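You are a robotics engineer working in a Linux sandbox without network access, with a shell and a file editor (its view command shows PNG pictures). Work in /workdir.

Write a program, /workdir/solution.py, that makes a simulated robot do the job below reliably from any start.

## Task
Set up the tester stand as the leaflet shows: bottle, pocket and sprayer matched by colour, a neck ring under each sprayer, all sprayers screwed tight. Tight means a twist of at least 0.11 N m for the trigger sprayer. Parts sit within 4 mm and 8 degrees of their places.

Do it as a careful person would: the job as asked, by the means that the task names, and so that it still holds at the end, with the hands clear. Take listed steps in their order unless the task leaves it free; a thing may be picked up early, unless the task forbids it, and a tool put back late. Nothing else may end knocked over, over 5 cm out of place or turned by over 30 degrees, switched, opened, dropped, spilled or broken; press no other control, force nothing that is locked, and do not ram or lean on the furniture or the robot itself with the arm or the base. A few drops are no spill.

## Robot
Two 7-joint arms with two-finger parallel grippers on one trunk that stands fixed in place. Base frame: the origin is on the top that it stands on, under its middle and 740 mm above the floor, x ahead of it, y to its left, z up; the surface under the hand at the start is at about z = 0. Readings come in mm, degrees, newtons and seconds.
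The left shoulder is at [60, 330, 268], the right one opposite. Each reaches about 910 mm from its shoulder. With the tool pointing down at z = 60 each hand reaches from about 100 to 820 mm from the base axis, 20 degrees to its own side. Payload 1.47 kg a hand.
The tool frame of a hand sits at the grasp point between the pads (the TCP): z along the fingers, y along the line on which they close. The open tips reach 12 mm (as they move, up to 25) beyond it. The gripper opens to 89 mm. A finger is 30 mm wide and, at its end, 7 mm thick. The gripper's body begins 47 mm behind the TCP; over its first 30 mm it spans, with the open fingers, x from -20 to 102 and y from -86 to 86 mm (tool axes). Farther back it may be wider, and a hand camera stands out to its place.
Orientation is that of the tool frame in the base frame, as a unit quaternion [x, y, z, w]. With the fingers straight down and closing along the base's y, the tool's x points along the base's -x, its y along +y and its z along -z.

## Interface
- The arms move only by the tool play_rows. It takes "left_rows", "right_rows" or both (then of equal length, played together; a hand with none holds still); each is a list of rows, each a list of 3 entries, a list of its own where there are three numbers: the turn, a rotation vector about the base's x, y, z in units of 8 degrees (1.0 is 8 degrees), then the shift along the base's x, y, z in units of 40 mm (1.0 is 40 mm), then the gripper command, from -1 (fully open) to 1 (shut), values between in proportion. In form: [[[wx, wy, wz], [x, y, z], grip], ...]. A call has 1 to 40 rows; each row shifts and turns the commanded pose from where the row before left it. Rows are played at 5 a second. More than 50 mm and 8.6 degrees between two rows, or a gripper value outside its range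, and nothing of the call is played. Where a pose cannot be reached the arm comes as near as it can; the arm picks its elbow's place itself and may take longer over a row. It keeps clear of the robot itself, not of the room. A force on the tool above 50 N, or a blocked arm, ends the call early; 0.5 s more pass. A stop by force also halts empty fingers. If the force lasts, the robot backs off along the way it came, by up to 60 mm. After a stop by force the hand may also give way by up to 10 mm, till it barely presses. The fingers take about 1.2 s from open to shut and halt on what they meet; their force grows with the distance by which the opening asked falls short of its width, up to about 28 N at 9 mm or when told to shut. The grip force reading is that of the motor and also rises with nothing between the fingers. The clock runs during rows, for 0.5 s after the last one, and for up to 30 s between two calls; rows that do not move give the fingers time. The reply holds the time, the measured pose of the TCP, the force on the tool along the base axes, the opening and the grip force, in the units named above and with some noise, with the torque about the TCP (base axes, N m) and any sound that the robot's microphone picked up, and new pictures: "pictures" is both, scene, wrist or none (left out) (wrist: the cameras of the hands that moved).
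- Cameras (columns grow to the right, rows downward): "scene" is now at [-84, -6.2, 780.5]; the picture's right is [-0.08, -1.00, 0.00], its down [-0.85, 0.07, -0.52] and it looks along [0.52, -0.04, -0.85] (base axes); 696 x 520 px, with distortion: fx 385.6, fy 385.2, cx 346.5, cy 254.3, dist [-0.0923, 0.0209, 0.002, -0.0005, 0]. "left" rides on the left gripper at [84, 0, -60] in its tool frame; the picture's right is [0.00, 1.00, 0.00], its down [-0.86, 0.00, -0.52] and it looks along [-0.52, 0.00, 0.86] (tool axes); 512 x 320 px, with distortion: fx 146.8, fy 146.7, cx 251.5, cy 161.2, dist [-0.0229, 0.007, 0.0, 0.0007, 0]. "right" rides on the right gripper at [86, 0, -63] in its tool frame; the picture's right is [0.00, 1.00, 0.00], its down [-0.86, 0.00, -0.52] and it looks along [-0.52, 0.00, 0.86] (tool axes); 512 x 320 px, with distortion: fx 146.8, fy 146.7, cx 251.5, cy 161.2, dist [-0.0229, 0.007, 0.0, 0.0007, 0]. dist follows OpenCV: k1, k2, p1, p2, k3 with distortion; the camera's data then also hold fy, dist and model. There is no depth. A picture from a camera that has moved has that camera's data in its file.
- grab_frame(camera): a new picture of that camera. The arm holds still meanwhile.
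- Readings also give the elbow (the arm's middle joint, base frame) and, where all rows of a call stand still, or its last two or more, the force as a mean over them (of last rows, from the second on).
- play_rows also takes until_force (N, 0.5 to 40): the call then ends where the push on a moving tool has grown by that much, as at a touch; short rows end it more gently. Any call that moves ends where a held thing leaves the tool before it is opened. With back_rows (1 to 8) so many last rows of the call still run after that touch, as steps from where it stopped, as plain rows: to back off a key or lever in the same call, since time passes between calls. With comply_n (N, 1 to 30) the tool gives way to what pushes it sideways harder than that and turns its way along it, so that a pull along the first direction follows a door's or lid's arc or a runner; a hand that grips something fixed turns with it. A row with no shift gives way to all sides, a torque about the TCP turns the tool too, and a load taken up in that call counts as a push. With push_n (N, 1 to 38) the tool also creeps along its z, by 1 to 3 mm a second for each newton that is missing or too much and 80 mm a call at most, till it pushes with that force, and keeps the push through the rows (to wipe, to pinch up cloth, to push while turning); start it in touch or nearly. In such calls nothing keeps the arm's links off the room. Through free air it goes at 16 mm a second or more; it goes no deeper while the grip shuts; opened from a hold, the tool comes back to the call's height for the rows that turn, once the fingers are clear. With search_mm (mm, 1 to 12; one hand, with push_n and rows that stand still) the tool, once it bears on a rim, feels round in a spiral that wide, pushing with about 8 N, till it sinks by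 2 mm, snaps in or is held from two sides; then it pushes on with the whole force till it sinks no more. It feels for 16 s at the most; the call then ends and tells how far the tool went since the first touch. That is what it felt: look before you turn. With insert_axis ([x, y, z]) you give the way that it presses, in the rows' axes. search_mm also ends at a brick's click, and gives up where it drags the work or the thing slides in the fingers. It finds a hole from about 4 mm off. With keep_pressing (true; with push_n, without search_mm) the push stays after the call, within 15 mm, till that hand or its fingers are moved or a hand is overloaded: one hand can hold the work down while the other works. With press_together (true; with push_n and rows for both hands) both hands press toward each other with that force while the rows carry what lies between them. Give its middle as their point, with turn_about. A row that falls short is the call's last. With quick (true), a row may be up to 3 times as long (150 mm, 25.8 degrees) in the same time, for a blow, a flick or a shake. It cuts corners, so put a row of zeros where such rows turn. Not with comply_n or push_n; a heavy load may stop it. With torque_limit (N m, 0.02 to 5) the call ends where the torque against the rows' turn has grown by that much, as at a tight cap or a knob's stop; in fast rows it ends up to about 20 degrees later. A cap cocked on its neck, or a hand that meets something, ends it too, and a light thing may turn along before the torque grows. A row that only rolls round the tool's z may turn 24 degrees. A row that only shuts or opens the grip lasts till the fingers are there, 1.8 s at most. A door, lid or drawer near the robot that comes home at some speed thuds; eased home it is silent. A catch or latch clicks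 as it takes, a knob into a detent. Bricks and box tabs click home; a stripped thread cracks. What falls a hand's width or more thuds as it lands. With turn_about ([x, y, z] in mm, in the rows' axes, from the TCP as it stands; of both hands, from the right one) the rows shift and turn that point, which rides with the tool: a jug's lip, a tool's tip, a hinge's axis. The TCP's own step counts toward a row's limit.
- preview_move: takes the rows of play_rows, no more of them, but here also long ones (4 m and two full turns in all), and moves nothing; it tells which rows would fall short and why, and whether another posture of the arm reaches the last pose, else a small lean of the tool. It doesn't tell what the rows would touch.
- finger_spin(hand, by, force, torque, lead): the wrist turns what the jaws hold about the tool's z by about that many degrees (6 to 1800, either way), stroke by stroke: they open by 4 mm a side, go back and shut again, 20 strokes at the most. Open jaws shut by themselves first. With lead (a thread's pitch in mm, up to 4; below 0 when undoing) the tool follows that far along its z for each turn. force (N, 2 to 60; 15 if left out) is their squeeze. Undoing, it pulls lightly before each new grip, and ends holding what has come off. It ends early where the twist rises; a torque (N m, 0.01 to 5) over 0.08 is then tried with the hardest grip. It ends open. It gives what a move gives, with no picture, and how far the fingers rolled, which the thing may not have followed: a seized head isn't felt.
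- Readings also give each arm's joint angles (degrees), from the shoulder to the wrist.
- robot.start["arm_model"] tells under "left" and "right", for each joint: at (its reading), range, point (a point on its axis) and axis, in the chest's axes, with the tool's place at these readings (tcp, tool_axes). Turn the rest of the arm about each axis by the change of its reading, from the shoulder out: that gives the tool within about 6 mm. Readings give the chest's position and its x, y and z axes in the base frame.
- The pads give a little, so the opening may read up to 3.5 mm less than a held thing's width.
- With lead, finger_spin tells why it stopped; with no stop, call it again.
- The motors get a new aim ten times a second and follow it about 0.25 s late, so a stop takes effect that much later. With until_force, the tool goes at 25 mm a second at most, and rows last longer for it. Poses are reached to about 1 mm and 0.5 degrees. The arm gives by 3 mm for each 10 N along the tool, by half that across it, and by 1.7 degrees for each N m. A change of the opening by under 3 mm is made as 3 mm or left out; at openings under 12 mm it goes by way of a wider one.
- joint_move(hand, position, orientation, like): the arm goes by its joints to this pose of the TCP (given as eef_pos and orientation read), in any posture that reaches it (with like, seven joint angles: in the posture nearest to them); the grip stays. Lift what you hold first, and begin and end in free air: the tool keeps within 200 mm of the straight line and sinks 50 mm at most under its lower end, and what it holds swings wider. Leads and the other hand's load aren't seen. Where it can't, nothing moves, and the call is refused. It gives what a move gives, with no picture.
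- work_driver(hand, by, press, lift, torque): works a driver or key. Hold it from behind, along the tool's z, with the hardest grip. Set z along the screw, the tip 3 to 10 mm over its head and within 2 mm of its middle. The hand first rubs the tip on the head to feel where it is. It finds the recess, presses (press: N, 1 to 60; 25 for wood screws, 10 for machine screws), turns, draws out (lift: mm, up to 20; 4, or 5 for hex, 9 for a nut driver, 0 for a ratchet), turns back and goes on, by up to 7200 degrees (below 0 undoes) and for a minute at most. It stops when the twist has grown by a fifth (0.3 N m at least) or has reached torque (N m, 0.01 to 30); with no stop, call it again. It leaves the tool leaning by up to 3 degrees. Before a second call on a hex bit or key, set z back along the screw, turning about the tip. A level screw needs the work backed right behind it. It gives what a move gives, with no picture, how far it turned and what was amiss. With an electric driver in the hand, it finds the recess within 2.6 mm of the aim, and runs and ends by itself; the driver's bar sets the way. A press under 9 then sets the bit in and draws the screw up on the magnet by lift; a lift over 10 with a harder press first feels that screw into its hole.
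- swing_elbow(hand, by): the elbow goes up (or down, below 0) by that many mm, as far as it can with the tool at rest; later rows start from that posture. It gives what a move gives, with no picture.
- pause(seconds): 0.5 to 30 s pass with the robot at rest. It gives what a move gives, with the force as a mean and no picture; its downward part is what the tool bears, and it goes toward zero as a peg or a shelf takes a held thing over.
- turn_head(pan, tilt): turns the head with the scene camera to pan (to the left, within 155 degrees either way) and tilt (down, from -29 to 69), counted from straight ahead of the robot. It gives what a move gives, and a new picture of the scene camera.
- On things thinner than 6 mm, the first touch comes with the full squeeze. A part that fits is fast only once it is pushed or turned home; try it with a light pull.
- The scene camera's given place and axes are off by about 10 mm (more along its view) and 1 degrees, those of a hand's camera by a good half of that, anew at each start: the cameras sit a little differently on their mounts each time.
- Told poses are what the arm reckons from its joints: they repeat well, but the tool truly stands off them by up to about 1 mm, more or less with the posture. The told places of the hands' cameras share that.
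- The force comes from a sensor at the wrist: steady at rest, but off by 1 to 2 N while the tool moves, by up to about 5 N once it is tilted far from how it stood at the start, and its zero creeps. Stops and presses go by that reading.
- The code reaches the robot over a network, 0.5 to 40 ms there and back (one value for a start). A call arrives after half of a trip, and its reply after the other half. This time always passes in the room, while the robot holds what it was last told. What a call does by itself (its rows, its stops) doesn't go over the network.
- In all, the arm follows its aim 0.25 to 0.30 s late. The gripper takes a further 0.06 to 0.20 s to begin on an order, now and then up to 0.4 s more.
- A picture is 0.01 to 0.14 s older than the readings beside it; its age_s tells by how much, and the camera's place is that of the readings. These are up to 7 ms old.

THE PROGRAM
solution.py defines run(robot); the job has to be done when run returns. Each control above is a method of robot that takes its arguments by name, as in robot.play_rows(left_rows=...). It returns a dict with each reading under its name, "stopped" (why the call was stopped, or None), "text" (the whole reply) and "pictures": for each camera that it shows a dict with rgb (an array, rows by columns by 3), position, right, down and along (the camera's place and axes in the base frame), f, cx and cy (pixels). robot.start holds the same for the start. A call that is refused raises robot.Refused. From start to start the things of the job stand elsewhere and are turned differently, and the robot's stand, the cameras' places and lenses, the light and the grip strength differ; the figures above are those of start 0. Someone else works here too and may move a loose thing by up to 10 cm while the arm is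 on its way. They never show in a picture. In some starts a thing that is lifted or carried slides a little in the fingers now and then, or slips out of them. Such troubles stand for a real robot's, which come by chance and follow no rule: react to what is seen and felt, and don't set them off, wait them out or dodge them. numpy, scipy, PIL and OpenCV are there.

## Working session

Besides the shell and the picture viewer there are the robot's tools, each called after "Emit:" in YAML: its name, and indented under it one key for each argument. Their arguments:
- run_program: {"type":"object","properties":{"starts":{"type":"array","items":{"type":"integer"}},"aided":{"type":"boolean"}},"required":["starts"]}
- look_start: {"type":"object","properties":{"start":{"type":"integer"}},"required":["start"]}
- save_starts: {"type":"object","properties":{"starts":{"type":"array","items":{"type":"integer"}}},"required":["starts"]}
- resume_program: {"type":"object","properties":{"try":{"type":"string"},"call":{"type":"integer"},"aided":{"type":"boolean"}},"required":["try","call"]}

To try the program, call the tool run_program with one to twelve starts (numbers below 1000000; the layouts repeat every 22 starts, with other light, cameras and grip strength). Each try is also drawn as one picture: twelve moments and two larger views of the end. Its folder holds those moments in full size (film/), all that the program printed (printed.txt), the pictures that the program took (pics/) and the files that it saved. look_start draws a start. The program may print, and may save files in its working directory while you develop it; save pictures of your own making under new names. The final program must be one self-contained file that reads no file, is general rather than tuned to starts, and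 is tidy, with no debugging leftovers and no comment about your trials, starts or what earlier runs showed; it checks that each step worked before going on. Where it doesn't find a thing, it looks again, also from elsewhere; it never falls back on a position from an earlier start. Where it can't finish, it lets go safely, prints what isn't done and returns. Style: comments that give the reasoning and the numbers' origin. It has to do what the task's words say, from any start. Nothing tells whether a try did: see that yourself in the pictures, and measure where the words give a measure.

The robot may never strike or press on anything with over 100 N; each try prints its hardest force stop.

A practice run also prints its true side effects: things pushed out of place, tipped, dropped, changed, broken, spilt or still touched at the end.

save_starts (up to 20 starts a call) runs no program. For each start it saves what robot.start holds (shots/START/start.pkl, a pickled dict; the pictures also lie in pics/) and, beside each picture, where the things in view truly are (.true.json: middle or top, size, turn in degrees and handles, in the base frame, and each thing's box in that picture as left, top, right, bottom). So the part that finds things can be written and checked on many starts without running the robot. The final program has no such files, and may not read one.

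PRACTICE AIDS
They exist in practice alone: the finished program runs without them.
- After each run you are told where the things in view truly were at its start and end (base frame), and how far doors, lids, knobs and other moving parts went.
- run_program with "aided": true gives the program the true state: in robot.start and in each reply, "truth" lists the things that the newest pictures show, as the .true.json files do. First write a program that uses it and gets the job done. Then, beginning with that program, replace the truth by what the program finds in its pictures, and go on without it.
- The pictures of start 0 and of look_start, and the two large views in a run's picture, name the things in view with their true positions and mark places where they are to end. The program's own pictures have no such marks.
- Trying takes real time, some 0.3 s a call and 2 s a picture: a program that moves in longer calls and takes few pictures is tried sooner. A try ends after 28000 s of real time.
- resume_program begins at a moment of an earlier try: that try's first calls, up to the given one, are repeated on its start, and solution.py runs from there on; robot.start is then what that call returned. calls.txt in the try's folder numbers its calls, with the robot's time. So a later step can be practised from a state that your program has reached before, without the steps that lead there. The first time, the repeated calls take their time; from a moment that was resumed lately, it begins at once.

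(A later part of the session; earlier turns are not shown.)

```bash
cd /workdir; awk '/FORCED DROP red/{f=1} f' runs/053_start133/log.txt | cut -c1-200 | head -40; cat dev/offl.py; cat dev/y6.py; cat dev/sv.py dev/show.py
```

```text
[ 27 1221s] FORCED DROP red bottle [342.3   8.3 207.9] 11.50
[ 27 1221s] TROUBLE the red bottle in its pocket - the left hand was stopped (forced drop) t 628.50
[ 28 1224s]   dropped [342.3   8.3 207.8] [([309.0, 147.0, 80.0], 0), ([357.0, 445.0, 80.0], 0), ([342.0, -26.0, 87.0], 44), ([342.0, -108.0, 88.0], 0)]
[ 31 1239s] find red bottle [322.   -8.1  31.6] lean 91 [0.17 0.   0.09 0.12 0.05 0.24 0.12 0.3  0.   0.   0.   0.   0.   0.11
 0.   0.14 0.19 0.12] off [-20.   17.9 -55.4]
[ 31 1338s] find red bottle [342.5 -21.9  84.8] lean 124 [0.14 0.17 0.1  0.16 0.11 0.17 0.13 0.12 0.27 0.13 0.17 0.2  0.14 0.05
 0.28 0.24 0.13 0.11 0.13 0.15 0.1  0.31 0.08 0.13 0.13 0.17 0.09 0.09
 0.17 0.32 0.04 0.07 0.   0.33 0.29 0.49] off [ 0.5  4.1 -2.2]
[ 31 1375s] pick red bottle right [340.7 -23.4  99.8] tilt 35 64 0.00 [ 59.  20.   0. 114. -22.  75. 164.]
[ 32 1400s]   see red bottle [ 2.45  1.38 -0.07] 0.56 off [ 3.   5.4 -2.3]
[ 32 1407s]   gripped red bottle 42.50 [-6.3 -0.9  2.2] [ 1.  -3.2  0.1]
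[ 32 1453s]   way out [-4.3 24.6  0. ]
[ 32 1465s] TROUBLE the red bottle in its pocket - the red bottle did not come free t 717.10
[ 33 1499s] pick red bottle right [339.2 -25.  106.5] tilt 6 64 2.00 [ 50.   1.   0. 138.  -8.  42. -33.]
[ 34 1516s]   see red bottle [ 2.39  0.23 -0.18] 0.53 off [ 1.2  5.2 -2.5]
[ 34 1522s]   gripped red bottle 42.50 [-0.1 -1.   2.6] [-0.05  0.19  1.16]
[ 34 1554s]   way out [ 9.6 54.2  0. ]
[ 34 1566s] TROUBLE the red bottle in its pocket - the red bottle did not come free t 773.00
[ 35 1577s] pick green bottle left [356.6 445.5 153.9] tilt 0 46 0.00 [-21. -24.   0. 153.   0.  51.  -7.]
[ 36 1587s]   see green bottle [-0.2  -0.26  0.  ] 0.69 off [-0.6  0.3 -0.2]
[ 36 1593s]   gripped green bottle 22.90 [ 0.8 -0.4 -0.2] [-0.81  0.15  0.19]
[ 36 1599s] FORCED DROP green bottle [357.1 445.3 329.1] 11.50
[ 36 1599s] TROUBLE the green bottle in its pocket - the left hand was stopped (forced drop) t 805.00
[ 37 1602s]   dropped [357.1 445.3 329.1] [([309.0, 147.0, 80.0], 0), ([479.0, 407.0, 32.0], 90), ([343.0, -26.0, 87.0], 44), ([343.0, -109.0, 88.0], 0)]
[ 40 1622s] find green bottle [479.2 406.5  32.5] lean 91 [0.77 0.48 0.29 0.8  0.32 0.43 0.37 0.78 0.43 0.25 0.05 0.09 0.03 0.
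 0.   0.44 0.47 0.47] off [ 0.2 -0.5  0.5]
[ 40 1646s] pick green bottle left [476.1 408.9  48.5] tilt 31 64 2.00 [ -6.  29.   0. 108. -10.  72. -22.]
[ 41 1660s]   see green bottle [ 0.41  0.44 -0.08] 0.78 off [ 0.6 -0.1  0.4]
[ 41 1660s]   by touch left [515.8 400.4 117.2] [513.1 401.  112.5] [513.1 401.  112.5] [497.2 404.4  84.6]
[ 41 1667s]   gripped green bottle 41.40 [ 1.1 -0.3  0.4] [0.99 0.84 0.29]
[ 41 1704s] set down green bottle [140. -40.   0.] lean 0
[ 41 1736s] pick green bottle right [140.4 -40.9 155.2] tilt 0 46 0.00 [ 74. -28.   0. 156.   0.  52.  -1.]
[ 42 1751s]   see green bottle [ 0.53  0.99 -0.17] 0.62 off [0.8 0.9 0.9]
[ 42 1751s]   see red bottle [ 2.52 -2.56  0.35] 0.30 off [ 2.4  2.6 -1.8]
[ 42 1752s]   see post [ 0.16  1.29 -0.  ] 0.36 off [ 0.6  1.5 -0. ]
[ 42 1758s]   gripped green bottle 24.10 [0.6 0.1 0.5] [ 0.19  0.25 -0.53]
[ 43 1771s]   held green bottle [ 1.14 -0.76 -0.17] [0.23 0.59 0.02] 0.60 1 off [ 2.  -0.2  0.7] off [2.1 0.4 0.8]
[ 43 1771s]   line up stand [ 0.34 -0.14 -0.09] 0.66 miss 1.70 
[ 43 1783s]   lowered [ 0.22 -0.09  1.11] [0.3 0.1 0.6]
[ 44 1786s] placed green bottle [ 0.12  0.55 -0.02] [-0.01 -0.05 -0.01] 0.61 off [ 0.1  0.5 -0.3] t 935.50
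# views from the pictures of a final-build run
from dv import *
import json
def views_of(run,nums=None):
    cams={k:Camera() for k in ('left','right','scene')}; V=[]
    for f in sorted(glob.glob(f'/workdir/runs/{run}/pics/*.png')):
        n,cam=f.split('/')[-1][:-4].split('_'); n=int(n)
        if nums is not None and n not in nums: continue
        p=json.load(open(f[:-4]+'.json')); p['rgb']=cv2.imread(f)[...,::-1].copy(); parts=[MAST]
        if cam!='scene':
            told=shift(*p['position']); told[:3,:3]=np.array([p['right'],p['down'],p['along']]).T
            c=shift(*LENS); c[:3,:3]=np.array([[0,1,0],[-.856,0,-.517],[-.517,0,.856]]).T
            parts.append(Thing('hand',hand_shape(38),told@inverse(c)))
        v=View(p,cams[cam],parts); v.n=n; v.cam=cam; v.tool=parts[-1].pose; V.append(v)
    return V
import s7_bench, sys
from dv import *
_s=Bench.settle; LOW=[]
def settle(self,thing,pose,views,*a):
    p,q=_s(self,thing,pose,views,*a)
    g=thing.put(p); q0=match(sorted(views,key=lambda v:-len(v.outline(g,self.known(thing))[0]))[:6],g,self.known(thing))[0] if DEBUG.ratio<0.6 else 0
    if q0>0.43: print('   low ratio',thing.name,g.middle().round(),'q %.2f->%.2f ratio %.2f'%(q0,q,DEBUG.ratio))
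    return p,q
Bench.settle=settle
exec(open('regs.py').read())
import sys,glob,re,numpy as np
for d in sorted(glob.glob(f'/workdir/runs/{sys.argv[1]}*')):
    L=open(d+'/log.txt').read().split('\n'); o=[]; worst=0
    for l in L:
        m=re.search(r'result (.*?) (MISSING|\[.*?\] ?(off \[(.*)\])?)',l)
        if not m: continue
        if m.group(2)=='MISSING': o.append(m.group(1)+' MISSING')
        elif m.group(4) and m.group(1)!='leaflet':
            e=np.linalg.norm([float(x) for x in m.group(4).split()]); worst=max(worst,e)
            if e>3.5: o.append(f'{m.group(1)} {e:.1f}')
    q=[(max(float(x) for x in m.group(2).split()),m.group(1)) for l in L if (m:=re.search(r'find (.*?) \[.*?lean \d+ \[(.*?)\]',l))]
    print(d.split('/')[-1],'worst %.1f'%worst,o,'low:',[(n,a) for a,n in q if 0.35<a<0.52])
import sys,pickle,cv2,numpy as np,glob
# usage: show.py out scale cols crop(x0,y0,x1,y1|-) rot files...
out,sc,cols,crop,rot=sys.argv[1],float(sys.argv[2]),int(sys.argv[3]),sys.argv[4],int(sys.argv[5])
ims=[]
for f in sys.argv[6:]:
    if f.endswith('.pkl'): im=pickle.load(open(f,'rb'))['pic']['rgb'][:,:,::-1]
    else: im=cv2.imread(f)
    if crop!='-':
        x0,y0,x1,y1=map(int,crop.split(',')); im=im[y0:y1,x0:x1]
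    if rot: im=im[::-1,::-1]
    g=np.clip(230/np.percentile(im,99.5),1,2.5)
    im=cv2.resize(np.clip(im*g,0,255).astype(np.uint8),None,fx=sc,fy=sc,interpolation=cv2.INTER_CUBIC)
    cv2.putText(im,f.split('/')[-1][:24],(3,14),0,0.45,(0,255,255),1)
    ims.append(im)
H=max(i.shape[0] for i in ims);W=max(i.shape[1] for i in ims)
ims=[cv2.copyMakeBorder(i,0,H-i.shape[0],0,W-i.shape[1],0) for i in ims]
while len(ims)%cols: ims.append(np.zeros_like(ims[0]))
cv2.imwrite(out,np.vstack([np.hstack(ims[i:i+cols]) for i in range(0,len(ims),cols)]))
```

```bash
cd /workdir; cat dev/dv.py; cat dev/y5.py; ls runs/053_start138 | sed -n 1,50p | tr '\n' ' '; cat dev/s3_view.py
```

```text
# dev helpers for the final modules
from s9_job import *
from s2_shapes import *
import pickle,glob,time,re
np.set_printoptions(precision=1,suppress=True,linewidth=160)
class Ctl:
    class Refused(Exception): pass
def load(run,pat='snap*'):
    st=int(re.search(r'start(\d+)',run).group(1))
    c=Ctl(); c.start=pickle.load(open(f'/workdir/shots/{st%22}/start.pkl','rb')); r=Robot(c); V=[]
    for f in sorted(glob.glob(f'/workdir/runs/{run}/{pat}')):
        d=pickle.load(open(f,'rb')); r.reading=d['last']; n=f.split('/')[-1][:-4].split('_')
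        v=View(d['pic'],r.cameras[n[1]],r.parts(*HANDS)); v.cam=n[1]; v.tag=n[2]; v.n=int(n[0][4:]); v.l=d['last']; V.append(v)
    return r,V
def truth(st):
    import json
    return json.load(open(f'/workdir/shots/{st%22}/pics/000_scene.true.json'))['things']
def tile(v,th,ot=(),size=400,pad=8,whole=False):
    ot=list(ot); o=[v.outline(t,ot+th[:i]+th[i+1:]) for i,t in enumerate(th)]
    uv=np.vstack([a[1] for a in o]); nr=np.vstack([a[2] for a in o]); ex=np.vstack([a[3] for a in o])
    off,w=v.find_edges(uv,nr,ex,1.5) if len(uv) else (np.zeros(0),np.zeros(0))
    box=uv if len(uv)>3 else np.clip(v.project(th[0].points()),0,v.size)
    c=(box.min(0)+box.max(0))/2; h=(box.max(0)-box.min(0)).max()/2+pad; H=size
    if whole: c=v.size/2; h=v.size[0]/2; H=int(size*320/512)
    k=size/2/h*(1 if v.size[0]>600 else -1); m=np.array([size,H])/2
    im=cv2.warpAffine(np.clip(v.image[:,:,::-1]*190,0,255).astype(np.uint8),np.array([[k,0,m[0]-k*c[0]],[0,k,m[1]-k*c[1]]]),(size,H),flags=cv2.INTER_CUBIC)
    for p,g in zip(m+k*(uv-c),(w>0.4)&(np.abs(off)<0.9)): cv2.circle(im,(int(p[0]*16),int(p[1]*16)),12 if abs(k)<3 else 18,(255,0,255) if g else (255,255,0),-1,cv2.LINE_AA,4)
    cv2.putText(im,f'{getattr(v,"n","")} {th[0].name}',(3,12),0,0.4,(0,0,255),1)
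    return im
def sheet(out,ims,cols):
    ims=list(ims)
    while len(ims)%cols: ims.append(np.zeros_like(ims[0]))
    cv2.imwrite(out,np.vstack([np.hstack(ims[i:i+cols]) for i in range(0,len(ims),cols)]))
def err(c): return np.r_[c.error[:3,3],rotvec(c.error)*10]
@functools.lru_cache(None)
def _glob(p): return glob.glob(p)
def state(run,n):
    """bench and view as they were at log number n"""
    f=glob.glob(f'/workdir/runs/{run}/snap{n-1:03d}*')[0]; d=pickle.load(open(f,'rb')); st=int(re.search(r'start(\d+)',run).group(1))
    c=Ctl(); c.start=pickle.load(open(f'/workdir/shots/{st%22}/start.pkl','rb')); r=Robot(c); r.reading=d['last']; b=Bench(r); s=d['state']
    th=b.things if int(run[:3])>38 else b.things[:2]+[b.rack]+b.things[2:6]+b.things[7:]
    for t,p in zip(th,s['poses']): t.pose=p
    for k,e in s['cams'].items(): r.cameras[k].error=e
    b.grips={h:(th[i],g) for h,(i,g) in s['grips'].items()}; b.fixed={th[i] for i in s['fixed']}
    r.asked=dict(s['asked'])
    cam=f.split('/')[-1].split('_')[1]; v=View(d['pic'],r.cameras[cam],r.parts(*HANDS)); v.n=n; v.cam=cam; DEBUG.truth=d['truth']
    return r,b,v
def setjoints(r,h,j,opening=None):
    p=r.arms[h].tool(j); r.reading=dict(r.reading); r.reading[h+'_joint angles']=list(j); r.reading[h+'_eef_pos']=list(p[:3,3]); r.reading[h+'_orientation']=Rotation.from_matrix(p[:3,:3]).as_quat().tolist()
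    if opening is not None: r.reading[h+'_grip_width']=opening
def why(sp,P,op,margin,load=None,tag=''):
    arm=sp.arm
    if P is None: print('  ',tag,'track fails'); return False
    for k,q in enumerate(P):
        if sp.admits([q],op,margin,load): continue
        balls,radii,pose=arm.balls(q),arm.radii,arm.tool(q); column,lower=slice(len(COLUMN)),slice(-len(LOWER_ARM),None)
        hand=moved(pose,carried_points(op,load,4.)); near=np.vstack([np.c_[hand,np.full(len(hand),3.)],np.c_[balls[lower],radii[lower]]])
        g=[sp.gap(balls[i:i+1],radii[i]) for i in range(column.stop,len(balls))]; d,i=sp.tree.query(hand)
        print('  ',tag,f'{k}/{len(P)}',q,'column %.0f arm %.0f (ball %d) hand %.1f at'%((cdist(near[:,:3],balls[column])-near[:,3:]-radii[column]).min(),min(g),np.argmin(g)+column.stop,d.min()),sp.tree.data[i[d.argmin()]],'zmin %.0f xmax %.0f'%(hand[:,2].min(),hand[:,0].max())); return False
    return True
def whyroute(sp,j,goal,op,load=None):
    arm=sp.arm; start=arm.tool(j); print('goal',goal[:3,3],arm.posture(goal),sp.fits(goal,op,3,load))
    hang=max(-(carried_points(op,load,10.)@p[2,:3]).min() for p in (start,goal))
    for height in OVERHEAD+hang+np.array([0,40,80,120,170]):
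        first,last=(p if p[2,3]>=height else arm.drawn_in(raised(p,height-p[2,3])) for p in (start,goal))
        over=arm.posture(last); print(' h %.0f'%height,over,sp.fits(first,op,15,load),sp.fits(last,op,15,load))
        if over is None: continue
        why(sp,arm.track(over,leg(last,goal)),op,3,load,'down'); T=arm.track(j,leg(start,first)); why(sp,T,op,1,load,'up')
        if T: why(sp,np.linspace(T[-1],over,2+int(np.abs((over-T[-1])/SWING_STEP).max())),op,15,load,'swing')
import re,glob,pickle,numpy as np
for run in sorted(glob.glob('/workdir/runs/052_*')):
    t=open(run+'/log.txt').read(); t=re.sub(r'\n(?!\[ *\d+ +\d+s\])',' ',t)
    for l in t.split('\n'):
        m=re.match(r'\[ *(\d+) .*?\] find (.*?) \[(.*?)\] lean (\d+) \[(.*?)\](.*)',l)
        if not m: continue
        n=int(m[1]); q=max(map(float,m[5].split())); p=np.array(list(map(float,m[3].split())))
        if q<=0.43 or n<16: continue
        T=[]
        for k in range(max(n-4,0),n+3):
            for f in glob.glob(f'{run}/snap{k:03d}*'): T+=pickle.load(open(f,'rb'))['truth']
        d=[np.linalg.norm(p-t['centre']) for t in T if m[2].split()[-1] in t['name']]
        if not d or min(d)>6: print(run[-3:],n,m[2],p.round(),'lean',m[4],'q',q,'off',round(min(d)) if d else None)
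calls.txt film film.png log.txt pics printed.txt snap000_scene_.pkl snap001_left_.pkl snap002_left_.pkl snap003_left_.pkl snap004_left_.pkl snap005_left_.pkl snap006_right_.pkl snap007_right_.pkl snap008_right_.pkl snap009_right_.pkl snap010_right_.pkl snap011_right_.pkl snap012_right_.pkl snap013_left_.pkl snap014_left_.pkl snap015_left_pick.pkl snap016_scene_trouble.pkl snap017_left_seek.pkl snap018_left_seek.pkl snap019_left_seek.pkl snap020_left_pick.pkl snap021_right_pick.pkl snap022_right_place.pkl snap023_left_place.pkl snap024_right_place.pkl snap025_right_check.pkl snap026_left_pick.pkl snap027_scene_trouble.pkl snap028_left_seek.pkl snap029_left_seek.pkl snap030_left_seek.pkl snap031_left_seek.pkl snap032_left_seek.pkl snap033_left_seek.pkl snap034_right_seek.pkl snap035_right_seek.pkl snap036_right_seek.pkl snap037_left_pick.pkl snap038_left_seek.pkl snap039_left_seek.pkl snap040_left_seek.pkl snap041_left_seek.pkl snap042_left_seek.pkl snap043_left_seek.pkl from s1_geom import *  #DEV

# ---------------------------------------------------------------- pictures

def features(colours):
    """Chromaticity, which shading leaves alone, and a little brightness for the grey things."""
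    total = colours.sum(-1, keepdims=True)
    return np.concatenate([(colours - total / 3) / (total + 0.25), 0.06 * total], -1)


EXPECTED = features(np.array(list(LOOKS.values())))
FAR = 1e4       # the depth of a pixel that shows none of the things asked for


def hues(colours):
    """The clear colour that each of colours has, as a material; grey, white and black count as table."""
    vivid = [MATERIAL[name] for name in ('red', 'green', 'blue', 'yellow')]
    along = features(colours)[:, :3] @ unit(EXPECTED[vivid, :3]).T
    # The bluish slate of the stand comes to about 0.04, the dull green of a bottle in the shade to 0.08.
    return np.where(along.max(1) > 0.055, np.take(vivid, along.argmax(1)), MATERIAL['table'])


class Camera:
    """Holds what a camera's told pose is off by, as a pose in the camera's own frame."""

    def __init__(self):
        self.error = np.eye(4)


class View:
    """One picture, with the parts of the robot that were about when it was taken."""

    def __init__(self, picture, camera, robot_parts):
        axes = np.array([picture['right'], picture['down'], picture['along']], float).T
        self.told = shift(*picture['position'])
        self.told[:3, :3] = Rotation.from_matrix(axes).as_matrix()
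        self.camera, self.robot_parts = camera, robot_parts
        self.lens = np.array([[picture['f'], 0, picture['cx']], [0, picture['fy'], picture['cy']], [0, 0, 1.0]])
        self.distortion = np.array(picture['dist'], float)
        self.size = np.array(picture['rgb'].shape[1::-1])
        self.mask = self.masked_at = None
        rgb = picture['rgb'].astype(np.float32)
        self.image = rgb / self.table_colour(rgb)
        # Most of a picture is smooth, so the smaller steps between pixels three apart are grain.
        smooth = cv2.blur(self.image, (1, 3))
        self.grain = np.percentile(np.linalg.norm(smooth[:, 3:] - smooth[:, :-3], axis=2), 25)

    @property
    def pose(self):
        return self.told @ self.camera.error

    @property
    def eye(self):
        return self.pose[:3, 3]

    def project(self, points):
        pose = self.pose
        local = (np.asarray(points, float) - pose[:3, 3]) @ pose[:3, :3]
        # Points behind the lens are pushed far out of the picture.
        x, y = (np.where(local[..., 2] > 1, np.clip(local[..., k] / np.maximum(local[..., 2], 1), -3, 3), 3)
                for k in (0, 1))
        k1, k2, p1, p2, k3 = self.distortion
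        r = x * x + y * y
        gain = 1 + r * (k1 + r * (k2 + r * k3))
        bent = np.stack([x * gain + 2 * p1 * x * y + p2 * (r + 2 * x * x),
                         y * gain + p1 * (r + 2 * y * y) + 2 * p2 * x * y], -1)
        return bent * self.lens.diagonal()[:2] + self.lens[:2, 2]

    def rays(self, pixels):
        flat = cv2.undistortPoints(np.asarray(pixels, float).reshape(-1, 1, 2), self.lens, self.distortion)
        return unit(np.c_[flat[:, 0], np.ones(len(flat))] @ self.pose[:3, :3].T)

    def depths(self, things):
        """How far off these things are at each pixel, with a rim of 2 px; worked out at every third pixel."""
        columns, rows = (np.arange(1, size + 1, 3) for size in self.size)
        rays = self.rays(np.stack(np.meshgrid(columns, rows), -1))
        depth = np.minimum(cast(self.eye, rays, things)[0], FAR).reshape(len(rows), -1)
        depth = cv2.erode(np.kron(depth, np.ones((3, 3))), np.ones((5, 5), np.uint8))
        return depth[:self.size[1], :self.size[0]]

    def robot_depths(self):
        """Worked out anew when the camera has been corrected by much."""
        if self.masked_at is None or np.abs(self.camera.error - self.masked_at).max() > 0.7:
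            self.masked_at, self.mask = self.camera.error, self.depths(self.robot_parts)
        return self.mask

    def unblocked(self, points, border=4):
        """Which points lie in the picture, and not behind the robot or right beside it."""
        pixels = self.project(points)
        u, v = np.clip(np.round(pixels), 0, self.size - 1).astype(int).T
        return (np.all((pixels >= border) & (pixels <= self.size - 1 - border), 1)
                & (self.robot_depths()[v, u] > np.linalg.norm(points - self.eye, axis=1) + 20))

    def table_colour(self, rgb):
        """The table fills most of the work area and is brighter than most of what lies on it."""
        grid = np.stack(np.meshgrid(np.arange(0, 620, 10.0), np.arange(-600, 700, 10.0), [0.0]), -1).reshape(-1, 3)
        u, v = self.project(grid[self.unblocked(grid)]).astype(int).T
        colours = rgb[v, u] if len(u) > 200 else rgb.reshape(-1, 3)
        low, high = np.percentile(colours.sum(1), (45, 85))
        return np.median(colours[(colours.sum(1) >= low) & (colours.sum(1) <= high)], 0)

    def outline(self, thing, others):
        """Visible points on the thing's edges where two materials meet, about 2 px apart.

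        Gives the points, their pixels, the edges' normals there and the colour step expected along those.
        """
        shape, eye = thing.shape, self.eye
        front = ((moved(inverse(thing.pose), eye) - shape.centres) * shape.normals).sum(1) > 0
        a, b = front[shape.edges[:, 2]], front[shape.edges[:, 3]]
        edges = shape.edges[(a != b) | (a & b & shape.creased)]
        start, end = (moved(thing.pose, shape.corners[edges[:, k]]) for k in (0, 1))
        length = np.minimum(np.linalg.norm(self.project(start) - self.project(end), axis=1), 200)
        total = np.cumsum(length)
        along = np.arange(1.0, total[-1] if len(total) else 0, 2.0)
        edge = np.searchsorted(total, along)
        points = end[edge] + (start[edge] - end[edge]) * ((total[edge] - along) / length[edge])[:, None]
        keep = self.unblocked(points)
        points, edge = points[keep], edge[keep]
        distance = np.linalg.norm(points - eye, axis=1)
        ray, direction = unit(points - eye), unit(end[edge] - start[edge])
        aside = unit(np.cross(ray, direction)) / self.lens[0, 0]
        depth, material = cast(eye, unit(np.vstack([ray, ray - aside, ray + aside])), [thing, *others])
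        material = material.reshape(3, -1)
        keep = ((depth[:len(ray)] > distance - 1.5) & (material[1] != material[2])
                & np.all(material[1:] < MATERIAL['print'], 0))
        pixels = self.project(points)
        tangent = unit(self.project(points + 0.1 * direction) - pixels)
        normal = np.c_[-tangent[:, 1], tangent[:, 0]]
        normal *= np.sign(((self.project(points + aside * distance[:, None]) - pixels) * normal).sum(1))[:, None]
        return points[keep], pixels[keep], normal[keep], (EXPECTED[material[2]] - EXPECTED[material[1]])[keep]

    def colours_agree(self, thing, others):
        """For the visible points of the thing's main material: whether the picture has the right hue there."""
        points, normals, materials = thing.shape.cloud(4.0)
        main = np.bincount(materials).argmax()
        facing = (unit(moved(inverse(thing.pose), self.eye) - points) * normals).sum(1) > 0.4
        points = moved(thing.pose, points)[(materials == main) & facing]
        points = points[self.unblocked(points)][::1 + len(points) // 150]
        depth, material = cast(self.eye, unit(points - self.eye), [thing, *others])
        visible = (material == main) & (depth > np.linalg.norm(points - self.eye, axis=1) - 1.5)
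        u, v = np.round(self.project(points[visible])).astype(int).T
        return hues(self.image[v, u]) == hues(np.array(list(LOOKS.values()))[[main]])

    def profiles(self, pixels, normal, offsets):
        """The colours at offsets along each normal, averaged over 3 px along the edge."""
        line, profile = pixels[:, None] + normal[:, None] * offsets[..., None], 0
        for step in (-1, 0, 1):
            spots = (line + step * normal[:, None, ::-1] * (1, -1)).astype(np.float32)
            profile += cv2.remap(self.image, spots, None, cv2.INTER_CUBIC, borderMode=cv2.BORDER_REPLICATE) / 3
        return np.maximum(profile, 0)

    def find_edges(self, pixels, normal, expected, reach):
        """Along each normal, the offset of the likeliest edge within reach, and how much it is worth (0..1)."""
        offsets = np.arange(-reach - 1.5, reach + 1.6, 0.25)
        profile = self.profiles(pixels, normal, offsets)
        slope = np.linalg.norm(profile[:, 8:-4] - profile[:, 4:-8], axis=2)
        change = features(profile[:, 12:]) - features(profile[:, :-12])
        # Shade and sheen wash colours out, so an edge of other colours than expected still counts for a part.
        agreement = np.clip((unit(change) * unit(expected)[:, None]).sum(2), 0.65, 1) ** 2
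        # Pale things are lighter or darker than the table as the light falls, so any step will do.
        agreement[np.linalg.norm(expected, axis=1) < 0.04] = 0.7
        offsets = offsets[6:-6]
        peak = np.zeros(slope.shape, bool)
        peak[:, 1:-1] = (slope[:, 1:-1] >= slope[:, :-2]) & (slope[:, 1:-1] > slope[:, 2:])
        score = peak * np.sqrt(slope) * agreement * np.exp(-(offsets / reach) ** 2)
        row, best = np.arange(len(score)), np.clip(score.argmax(1), 1, len(offsets) - 2)
        before, top, after = (slope[row, best + k] for k in (-1, 0, 1))
        fine = np.clip(0.5 * (before - after) / np.minimum(before - 2 * top + after, -1e-6), -1, 1)
        # A shadow fades slowly, so what goes on changing on both sides of an edge is not counted.
        steps = np.diff(self.profiles(pixels, normal, offsets[best, None] + (-4.5, -1.5, 1.5, 4.5)), axis=1)
        left, step, right = np.maximum((steps * unit(steps[:, 1:2])).sum(2), 0).T
        worth = ramp(step - np.sqrt(left * right), 0.02 + 1.5 * self.grain, 0.09 + 3 * self.grain)
        return offsets[best] + 0.25 * fine, worth * ramp(agreement[row, best], 0, 0.6) * (score[row, best] > 0)


# How far a fit may move a thing: (mm along, degrees about) the axes of the frame that it is given in.
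STANDING = (30, 30, 1e-3, 1e-3, 1e-3, 20)
LYING = (30, 30, 1.5, 3, 3, 20)
FIXED = (1e-3,) * 6
CAMERA_PLAY = (10, 10, 10, 1, 1, 1)     # what a camera's told pose may be off by
# Neighbouring edge points share their errors, so each counts as if it were this uncertain (px).
EDGE_NOISE = 1.5


def fit(views, things, others, play, reaches=(4, 3, 2, 1.5), frame=None, cameras=()):
    """Moves things, and the cameras named, till the outlines lie on the edges in the pictures.

    The play is counted in frame, or else about each thing's middle. Each round looks for edges within
    one of reaches (px).
    """
    spread = np.concatenate([play] * len(things) + [CAMERA_PLAY] * len(cameras))
    moved_by, stiffness = np.zeros(len(spread)), np.diag(spread ** -2.0)
    for reach in reaches:
        frames = [shift(*thing.middle()) if frame is None else frame for thing in things]
        rates, offsets, worths = [np.zeros((0, len(spread)))], [[]], [[]]
        for view, (index, thing) in itertools.product(views, enumerate(things)):
            points, pixels, normal, expected = view.outline(thing, [*things[:index], *things[index + 1:], *others])
            if len(points) == 0:
                continue
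            offset, worth = view.find_edges(pixels, normal, expected, reach)
            slope = np.stack([((view.project(points + 0.1 * axis) - pixels) * normal).sum(1) / 0.1
                              for axis in (X, Y, Z)], 1)
            rate = np.zeros((len(points), len(spread) // 6, 6))
            rate[:, index] = motion_rates(slope, points, frames[index])
            if view.camera in cameras:
                rate[:, len(things) + cameras.index(view.camera)] = -motion_rates(slope, points, view.pose)
            rates.append(rate.reshape(len(points), -1))
            offsets.append(offset)
            worths.append(worth)
        rates, offsets, worths = np.vstack(rates), np.concatenate(offsets), np.concatenate(worths)
        step = np.zeros(len(spread))
        for softness in (1.0, 0.6, 0.4, 0.3, 0.3):     # edges that disagree with the rest lose their weight
            weight = worths / (1 + ((offsets - rates @ step) / (softness * reach)) ** 2) / EDGE_NOISE ** 2
            known = (rates.T * weight) @ rates + stiffness
            step = np.linalg.solve(known, (rates.T * weight) @ offsets - stiffness @ moved_by)
        moved_by += step
        step = step.reshape(-1, 6)
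        for thing, axes, part in zip(things, frames, step):
            thing.pose = axes @ twist(part) @ inverse(axes) @ thing.pose
        for camera, part in zip(cameras, step[len(things):]):
            camera.error = camera.error @ twist(part)


def motion_rates(slope, points, frame):
    """How fast edges move in the picture as their points shift along and turn about the frame's axes."""
    return np.c_[slope @ frame[:3, :3], np.radians(np.cross(points - frame[:3, 3], slope) @ frame[:3, :3])]


def match(views, thing, others):
    """What share of the thing's visible outline lies on edges of the right colours, and how long it is (points)."""
    good = [[]]
    for view in views:
        _, pixels, normal, expected = view.outline(thing, others)
        if len(pixels):
            offset, worth = view.find_edges(pixels, normal, expected, 2)
            good.append(worth * np.exp(-(offset / 1.2) ** 2))
    good, hue = np.concatenate(good), np.concatenate([[True], *(view.colours_agree(thing, others) for view in views)])
    return float(good.sum() / (len(good) + 10) * ramp(hue.mean(), 0.2, 0.7)), len(good)
```

```bash
cd /workdir; awk '/FORCED DROP red sprayer/{f=1} f' runs/053_start132/log.txt | tr '\n' '~' | sed 's/~ / /g' | tr '~' '\n' | cut -c1-260 | head -16; echo; awk '/FORCED DROP green sprayer/{f=1} f' runs/053_start139/log.txt | tr '\n' '~' | sed 's/~ / /g' | tr '~' '\n' | cut -c1-220 | head -40; python dev/show.py dev/tmp_w.png 1 3 - 1 runs/053_start138/snap0{28,29,30}* runs/053_start133/snap0{28,29,30}* runs/053_start132/snap0{97,98,99}* runs/053_start139/snap0{96,97,98}*
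```

```text
[ 96 2503s] FORCED DROP red sprayer [ 430.  -439.6  347.2] 14.00
[ 96 2503s] TROUBLE the red sprayer tight on its bottle - the right hand was stopped (forced drop) t 1600.30
[ 97 2506s]   dropped [ 430.  -439.6  347.2] [([531.0, -331.0, 18.0], 94), ([411.0, -204.0, 18.0], 92), ([427.0, -441.0, 101.0], 24), ([334.0, -108.0, 128.0], 0)]
[100 2515s]   see green sprayer [-1.53 -0.6  -0.11] 0.35 off [-0.9 12.6 -0.7]
[100 2520s] find red sprayer [ 433.8 -434.5   95.5] lean 0 [0.2  0.22 0.   0.   0.   0.   0.   0.  ] off [ 6.8  6.5 -5.5]
[100 2529s] find red sprayer [ 455.4 -200.    17. ] lean 95 [0.01 0.04 0.06 0.01 0.01 0.06 0.   0.02 0.   0.03 0.   0.01 0.03 0. 0.  ] off [44.4  4.  -1. ]
[100 2739s] find red sprayer [ 402.6 -454.7  101.2] lean 22 [0.18 0.26 0.18 0.17 0.2  0.17 0.17 0.26 0.16 0.16 0.22 0.4  0.21 0.18 0.37 0.4  0.24 0.19 0.16 0.18 0.2  0.17 0.23 0.26 0.22 0.21 0.24 0.16 0.19 0.15 0.   0.02 0.04] off [-24.4 -13.7   0.2]
[103 2769s] find red sprayer [ 420.4 -440.8   95.5] lean 0 [0.16 0.14 0.   0.   0.   0.   0.   0.  ] off [-6.6  0.2 -5.5]
[103 2776s] find red sprayer [ 375.2 -693.4   17.3] lean 92 [0.03 0.06 0.03 0.06 0.04 0.03 0.03 0.03 0.01 0.03 0.01 0.07 0.   0. 0.  ] off [ -51.8 -252.4  -83.7]
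[103 2943s] find red sprayer [ 455.7 -397.   185.7] lean 111 [0.15 0.18 0.19 0.17 0.22 0.16 0.22 0.19 0.19 0.21 0.19 0.21 0.15 0.21 0.19 0.25 0.2  0.19 0.24 0.23 0.21 0.15 0.18 0.22 0.15 0.22 0.16 0.21 0.18 0.23 0.03 0.13 0.  ] off [28.7 44.  84.7]
[106 2976s]   see green sprayer [-1.3 -3.5 -0.2] 0.39 off [-0.6  9.7 -0.8]
[106 2978s] find red sprayer [ 420.2 -426.6   95.5] lean 0 [0. 0. 0. 0. 0. 0. 0. 0.] off [-6.8 14.4 -5.5]
[106 2982s] find red sprayer [  20.  -310.1   17.3] lean 92 [0. 0. 0. 0. 0. 0. 0. 0. 0. 0. 0. 0. 0. 0. 0.] off [-314.  -202.1 -110.7]
[106 3152s] find red sprayer [ 400.3 -166.1   86.1] lean 143 [0. 0. 0. 0. 0. 0. 0. 0. 0. 0. 0. 0. 0. 0. 0. 0. 0. 0. 0. 0. 0. 0. 0. 0. 0. 0. 0. 0. 0. 0. 0. 0. 0.] off [-10.7  37.9  68.1]
[109 3185s] find red sprayer [ 419.4 -436.6   95.5] lean 0 [0.23 0.17 0.   0.   0.   0.   0.   0.  ] off [-7.6  4.4 -5.5]
[109 3195s] find red sprayer [ 619.5 -364.6   17.4] lean 91 [0.16 0.13 0.1  0.09 0.16 0.12 0.1  0.12 0.1  0.13 0.11 0.06 0.03 0. 0.  ] off [ 88.5 -33.6  -0.6]

[ 95 2517s] FORCED DROP green sprayer [ 443.9 -176.6  254.6] 0.00
[ 95 2517s] TROUBLE the green sprayer tight on its bottle - stopped (forced drop) t 1749.80
[ 96 2521s]   dropped [ 443.9 -176.6  254.6] [([423.0, -379.0, 96.0], 0), ([337.0, -153.0, 38.0], 108), ([334.0, 8.0, 128.0], 0), ([334.0, -109.0, 128.0], 0)]
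[ 99 2542s] find green sprayer [ 419.8 -436.6   95.5] lean 0 [0. 0. 0. 0. 0. 0. 0. 0.] off [ -3.2 -57.6  -0.5]
[ 99 2554s] find green sprayer [ 343.  -145.    16.9] lean 94 [0.45 0.46 0.54 0.54 0.39 0.45 0.41 0.42 0.46 0.21 0.3  0.   0.   0.  ] off [  6.    8.  -21.1]
[ 99 2611s] pick green sprayer right [281.8 -99.1  41.8] tilt 42 16.20 6.61 [ 68.   2.   0. 157. -69.  46.   9.]
[ 99 2628s]   by touch right [350.8 -90.6 236.3] [350.8 -90.6 238. ] [350.8 -90.6 238. ] [350.8 -90.6 272.5]
[100 2637s]   see green sprayer [-1.25 -1.74  0.07] 0.29 off [  4.8   6.2 -21. ]
[100 2638s] find green sprayer [ 428.9 -413.6   95.5] lean 0 [0. 0. 0. 0. 0. 0. 0. 0.] off [  5.9 -34.6  -0.5]
[100 2644s] find green sprayer [ 346.4 -152.3   17.1] lean 92 [0.   0.   0.12 0.21 0.23 0.   0.   0.   0.29] off [  9.4   0.7 -20.9]
[103 2671s] find green sprayer [ 421.2 -428.7   95.5] lean 0 [0. 0. 0. 0. 0. 0. 0. 0.] off [ -1.8 -49.7  -0.5]
[103 2686s] find green sprayer [ 342.6 -145.8   19.1] lean 96 [0.48 0.46 0.54 0.53 0.47 0.49 0.43 0.4  0.44 0.45 0.18 0.31 0.   0.53] off [  5.6   7.2 -18.9]
[103 2753s] pick green sprayer right [282.7 -99.5  41.9] tilt 41 16.20 6.25 [ 66.   0.   0. 158. -70.  44.   8.]
[103 2771s]   by touch right [316.6 -73.7 234.1] [316.6 -73.7 235.4] [316.6 -73.7 235.4] [316.6 -73.7 242.2]
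[104 2778s]   see green sprayer [ 1.13 -2.11  0.17] 0.34 off [  6.8   5.1 -18.8]
[104 2779s] find green sprayer [ 426.8 -435.8   95.5] lean 0 [0. 0. 0. 0. 0. 0. 0. 0.] off [  3.8 -56.8  -0.5]
[104 2784s] find green sprayer [ 394.  -287.8   17.5] lean 93 [0.   0.13 0.   0.12 0.06 0.   0.   0.   0.  ] off [-29.   91.2 -78.5]
[107 2809s] find green sprayer [ 420.6 -430.5   95.5] lean 0 [0. 0. 0. 0. 0. 0. 0. 0.] off [ -2.4 -51.5  -0.5]
[107 2821s] find green sprayer [ 342.8 -145.8   20.1] lean 97 [0.49 0.49 0.52 0.52 0.48 0.51 0.44 0.41 0.45 0.46 0.26 0.   0.   0.54] off [  5.8   7.2 -17.9]
[107 2877s] pick green sprayer right [ 276.7 -105.4   44.3] tilt 52 16.20 8.27 [ 73.   1.   0. 164. -88.  51.  43.]
[107 2894s]   by touch right [316.4 -74.1 234. ] [316.4 -74.1 235.9] [316.4 -74.1 235.9] [316.4 -74.1 273.3]
[108 2901s]   see green sprayer [-0.33 -1.93  0.11] 0.24 off [  5.4   5.3 -17.8]
[108 2902s] find green sprayer [ 424.8 -443.9   95.5] lean 0 [0. 0. 0. 0. 0. 0. 0. 0.] off [  1.8 -64.9  -0.5]
[108 2908s] find green sprayer [ 335.8 -145.2   20.4] lean 94 [0.18 0.09 0.26 0.   0.28 0.   0.05 0.   0.29] off [ -1.2   7.8 -17.6]
[111 2932s] find green sprayer [ 421.1 -430.9   95.5] lean 0 [0. 0. 0. 0. 0. 0. 0. 0.] off [ -1.9 -51.9  -0.5]
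[111 2940s] find green sprayer [ 342.4 -146.2   21. ] lean 97 [0.5  0.49 0.52 0.52 0.47 0.52 0.44 0.42 0.45 0.45 0.19 0.27 0.   0.55] off [  5.4   6.8 -17. ]
[111 2977s] pick green sprayer right [ 276.6 -106.    45.9] tilt 52 16.20 8.27 [ 73.  -0.   0. 164. -88.  50.  42.]
[111 2994s]   by touch right [316.6 -73.9 234.7] [316.6 -73.9 236.6] [316.6 -73.9 236.6] [316.6 -73.9 274. ]
[112 3001s]   see green sprayer [-0.9  -1.27  0.06] 0.32 off [  4.5   5.5 -16.9]
[112 3002s] find green sprayer [ 426.5 -446.3   95.5] lean 0 [0. 0. 0. 0. 0. 0. 0. 0.] off [  3.5 -67.3  -0.5]
[112 3006s] find green sprayer [ 345.9 -155.1   21.1] lean 97 [0.14 0.08 0.13 0.18 0.28 0.   0.   0.   0.45] off [  8.9  -2.1 -16.9]
[112 3064s] pick green sprayer right [ 278.7 -116.7   45.4] tilt 52 16.20 8.27 [  71.   -2.    0.  166.  -92.   50. -137.]
[113 3093s]   see green sprayer [5.9 6.4 0.2] 0.44 off [ 14.8   4.4 -16.7]
[113 3093s] TROUBLE the green sprayer tight on its bottle - the green sprayer was never where it had been seen t 2021.80
[114 3423s] pick green sprayer right [ 362.7 -214.    37.9] tilt 41 65.50 11.67 [-14.  20.   0. 173. -52. -48.  -3.]
[115 3462s]   see green sprayer [ 4.2 -1.2 -0. ] 0.10 off [ 19.    3.2 -16.7]
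[115 3465s] find green sprayer [ 422.7 -441.6   95.5] lean 0 [0. 0. 0. 0. 0. 0. 0. 0.] off [ -0.3 -62.6  -0.5]
[115 3473s] find green sprayer [ 340.2 -147.5   17.3] lean 93 [0.7  0.7  0.43 0.69 0.49 0.18 0.23 0.   0.11] off [  3.2   5.5 -20.7]
[115 3536s] pick green sprayer right [283.1 -97.9  37.8] tilt 37 16.20 4.17 [ 65.   7.   0. 148. -46.  51. -29.]
[116 3561s]   see green sprayer [-0.6  -2.39  0.08] 0.11 off [  2.6   3.1 -20.6]
```

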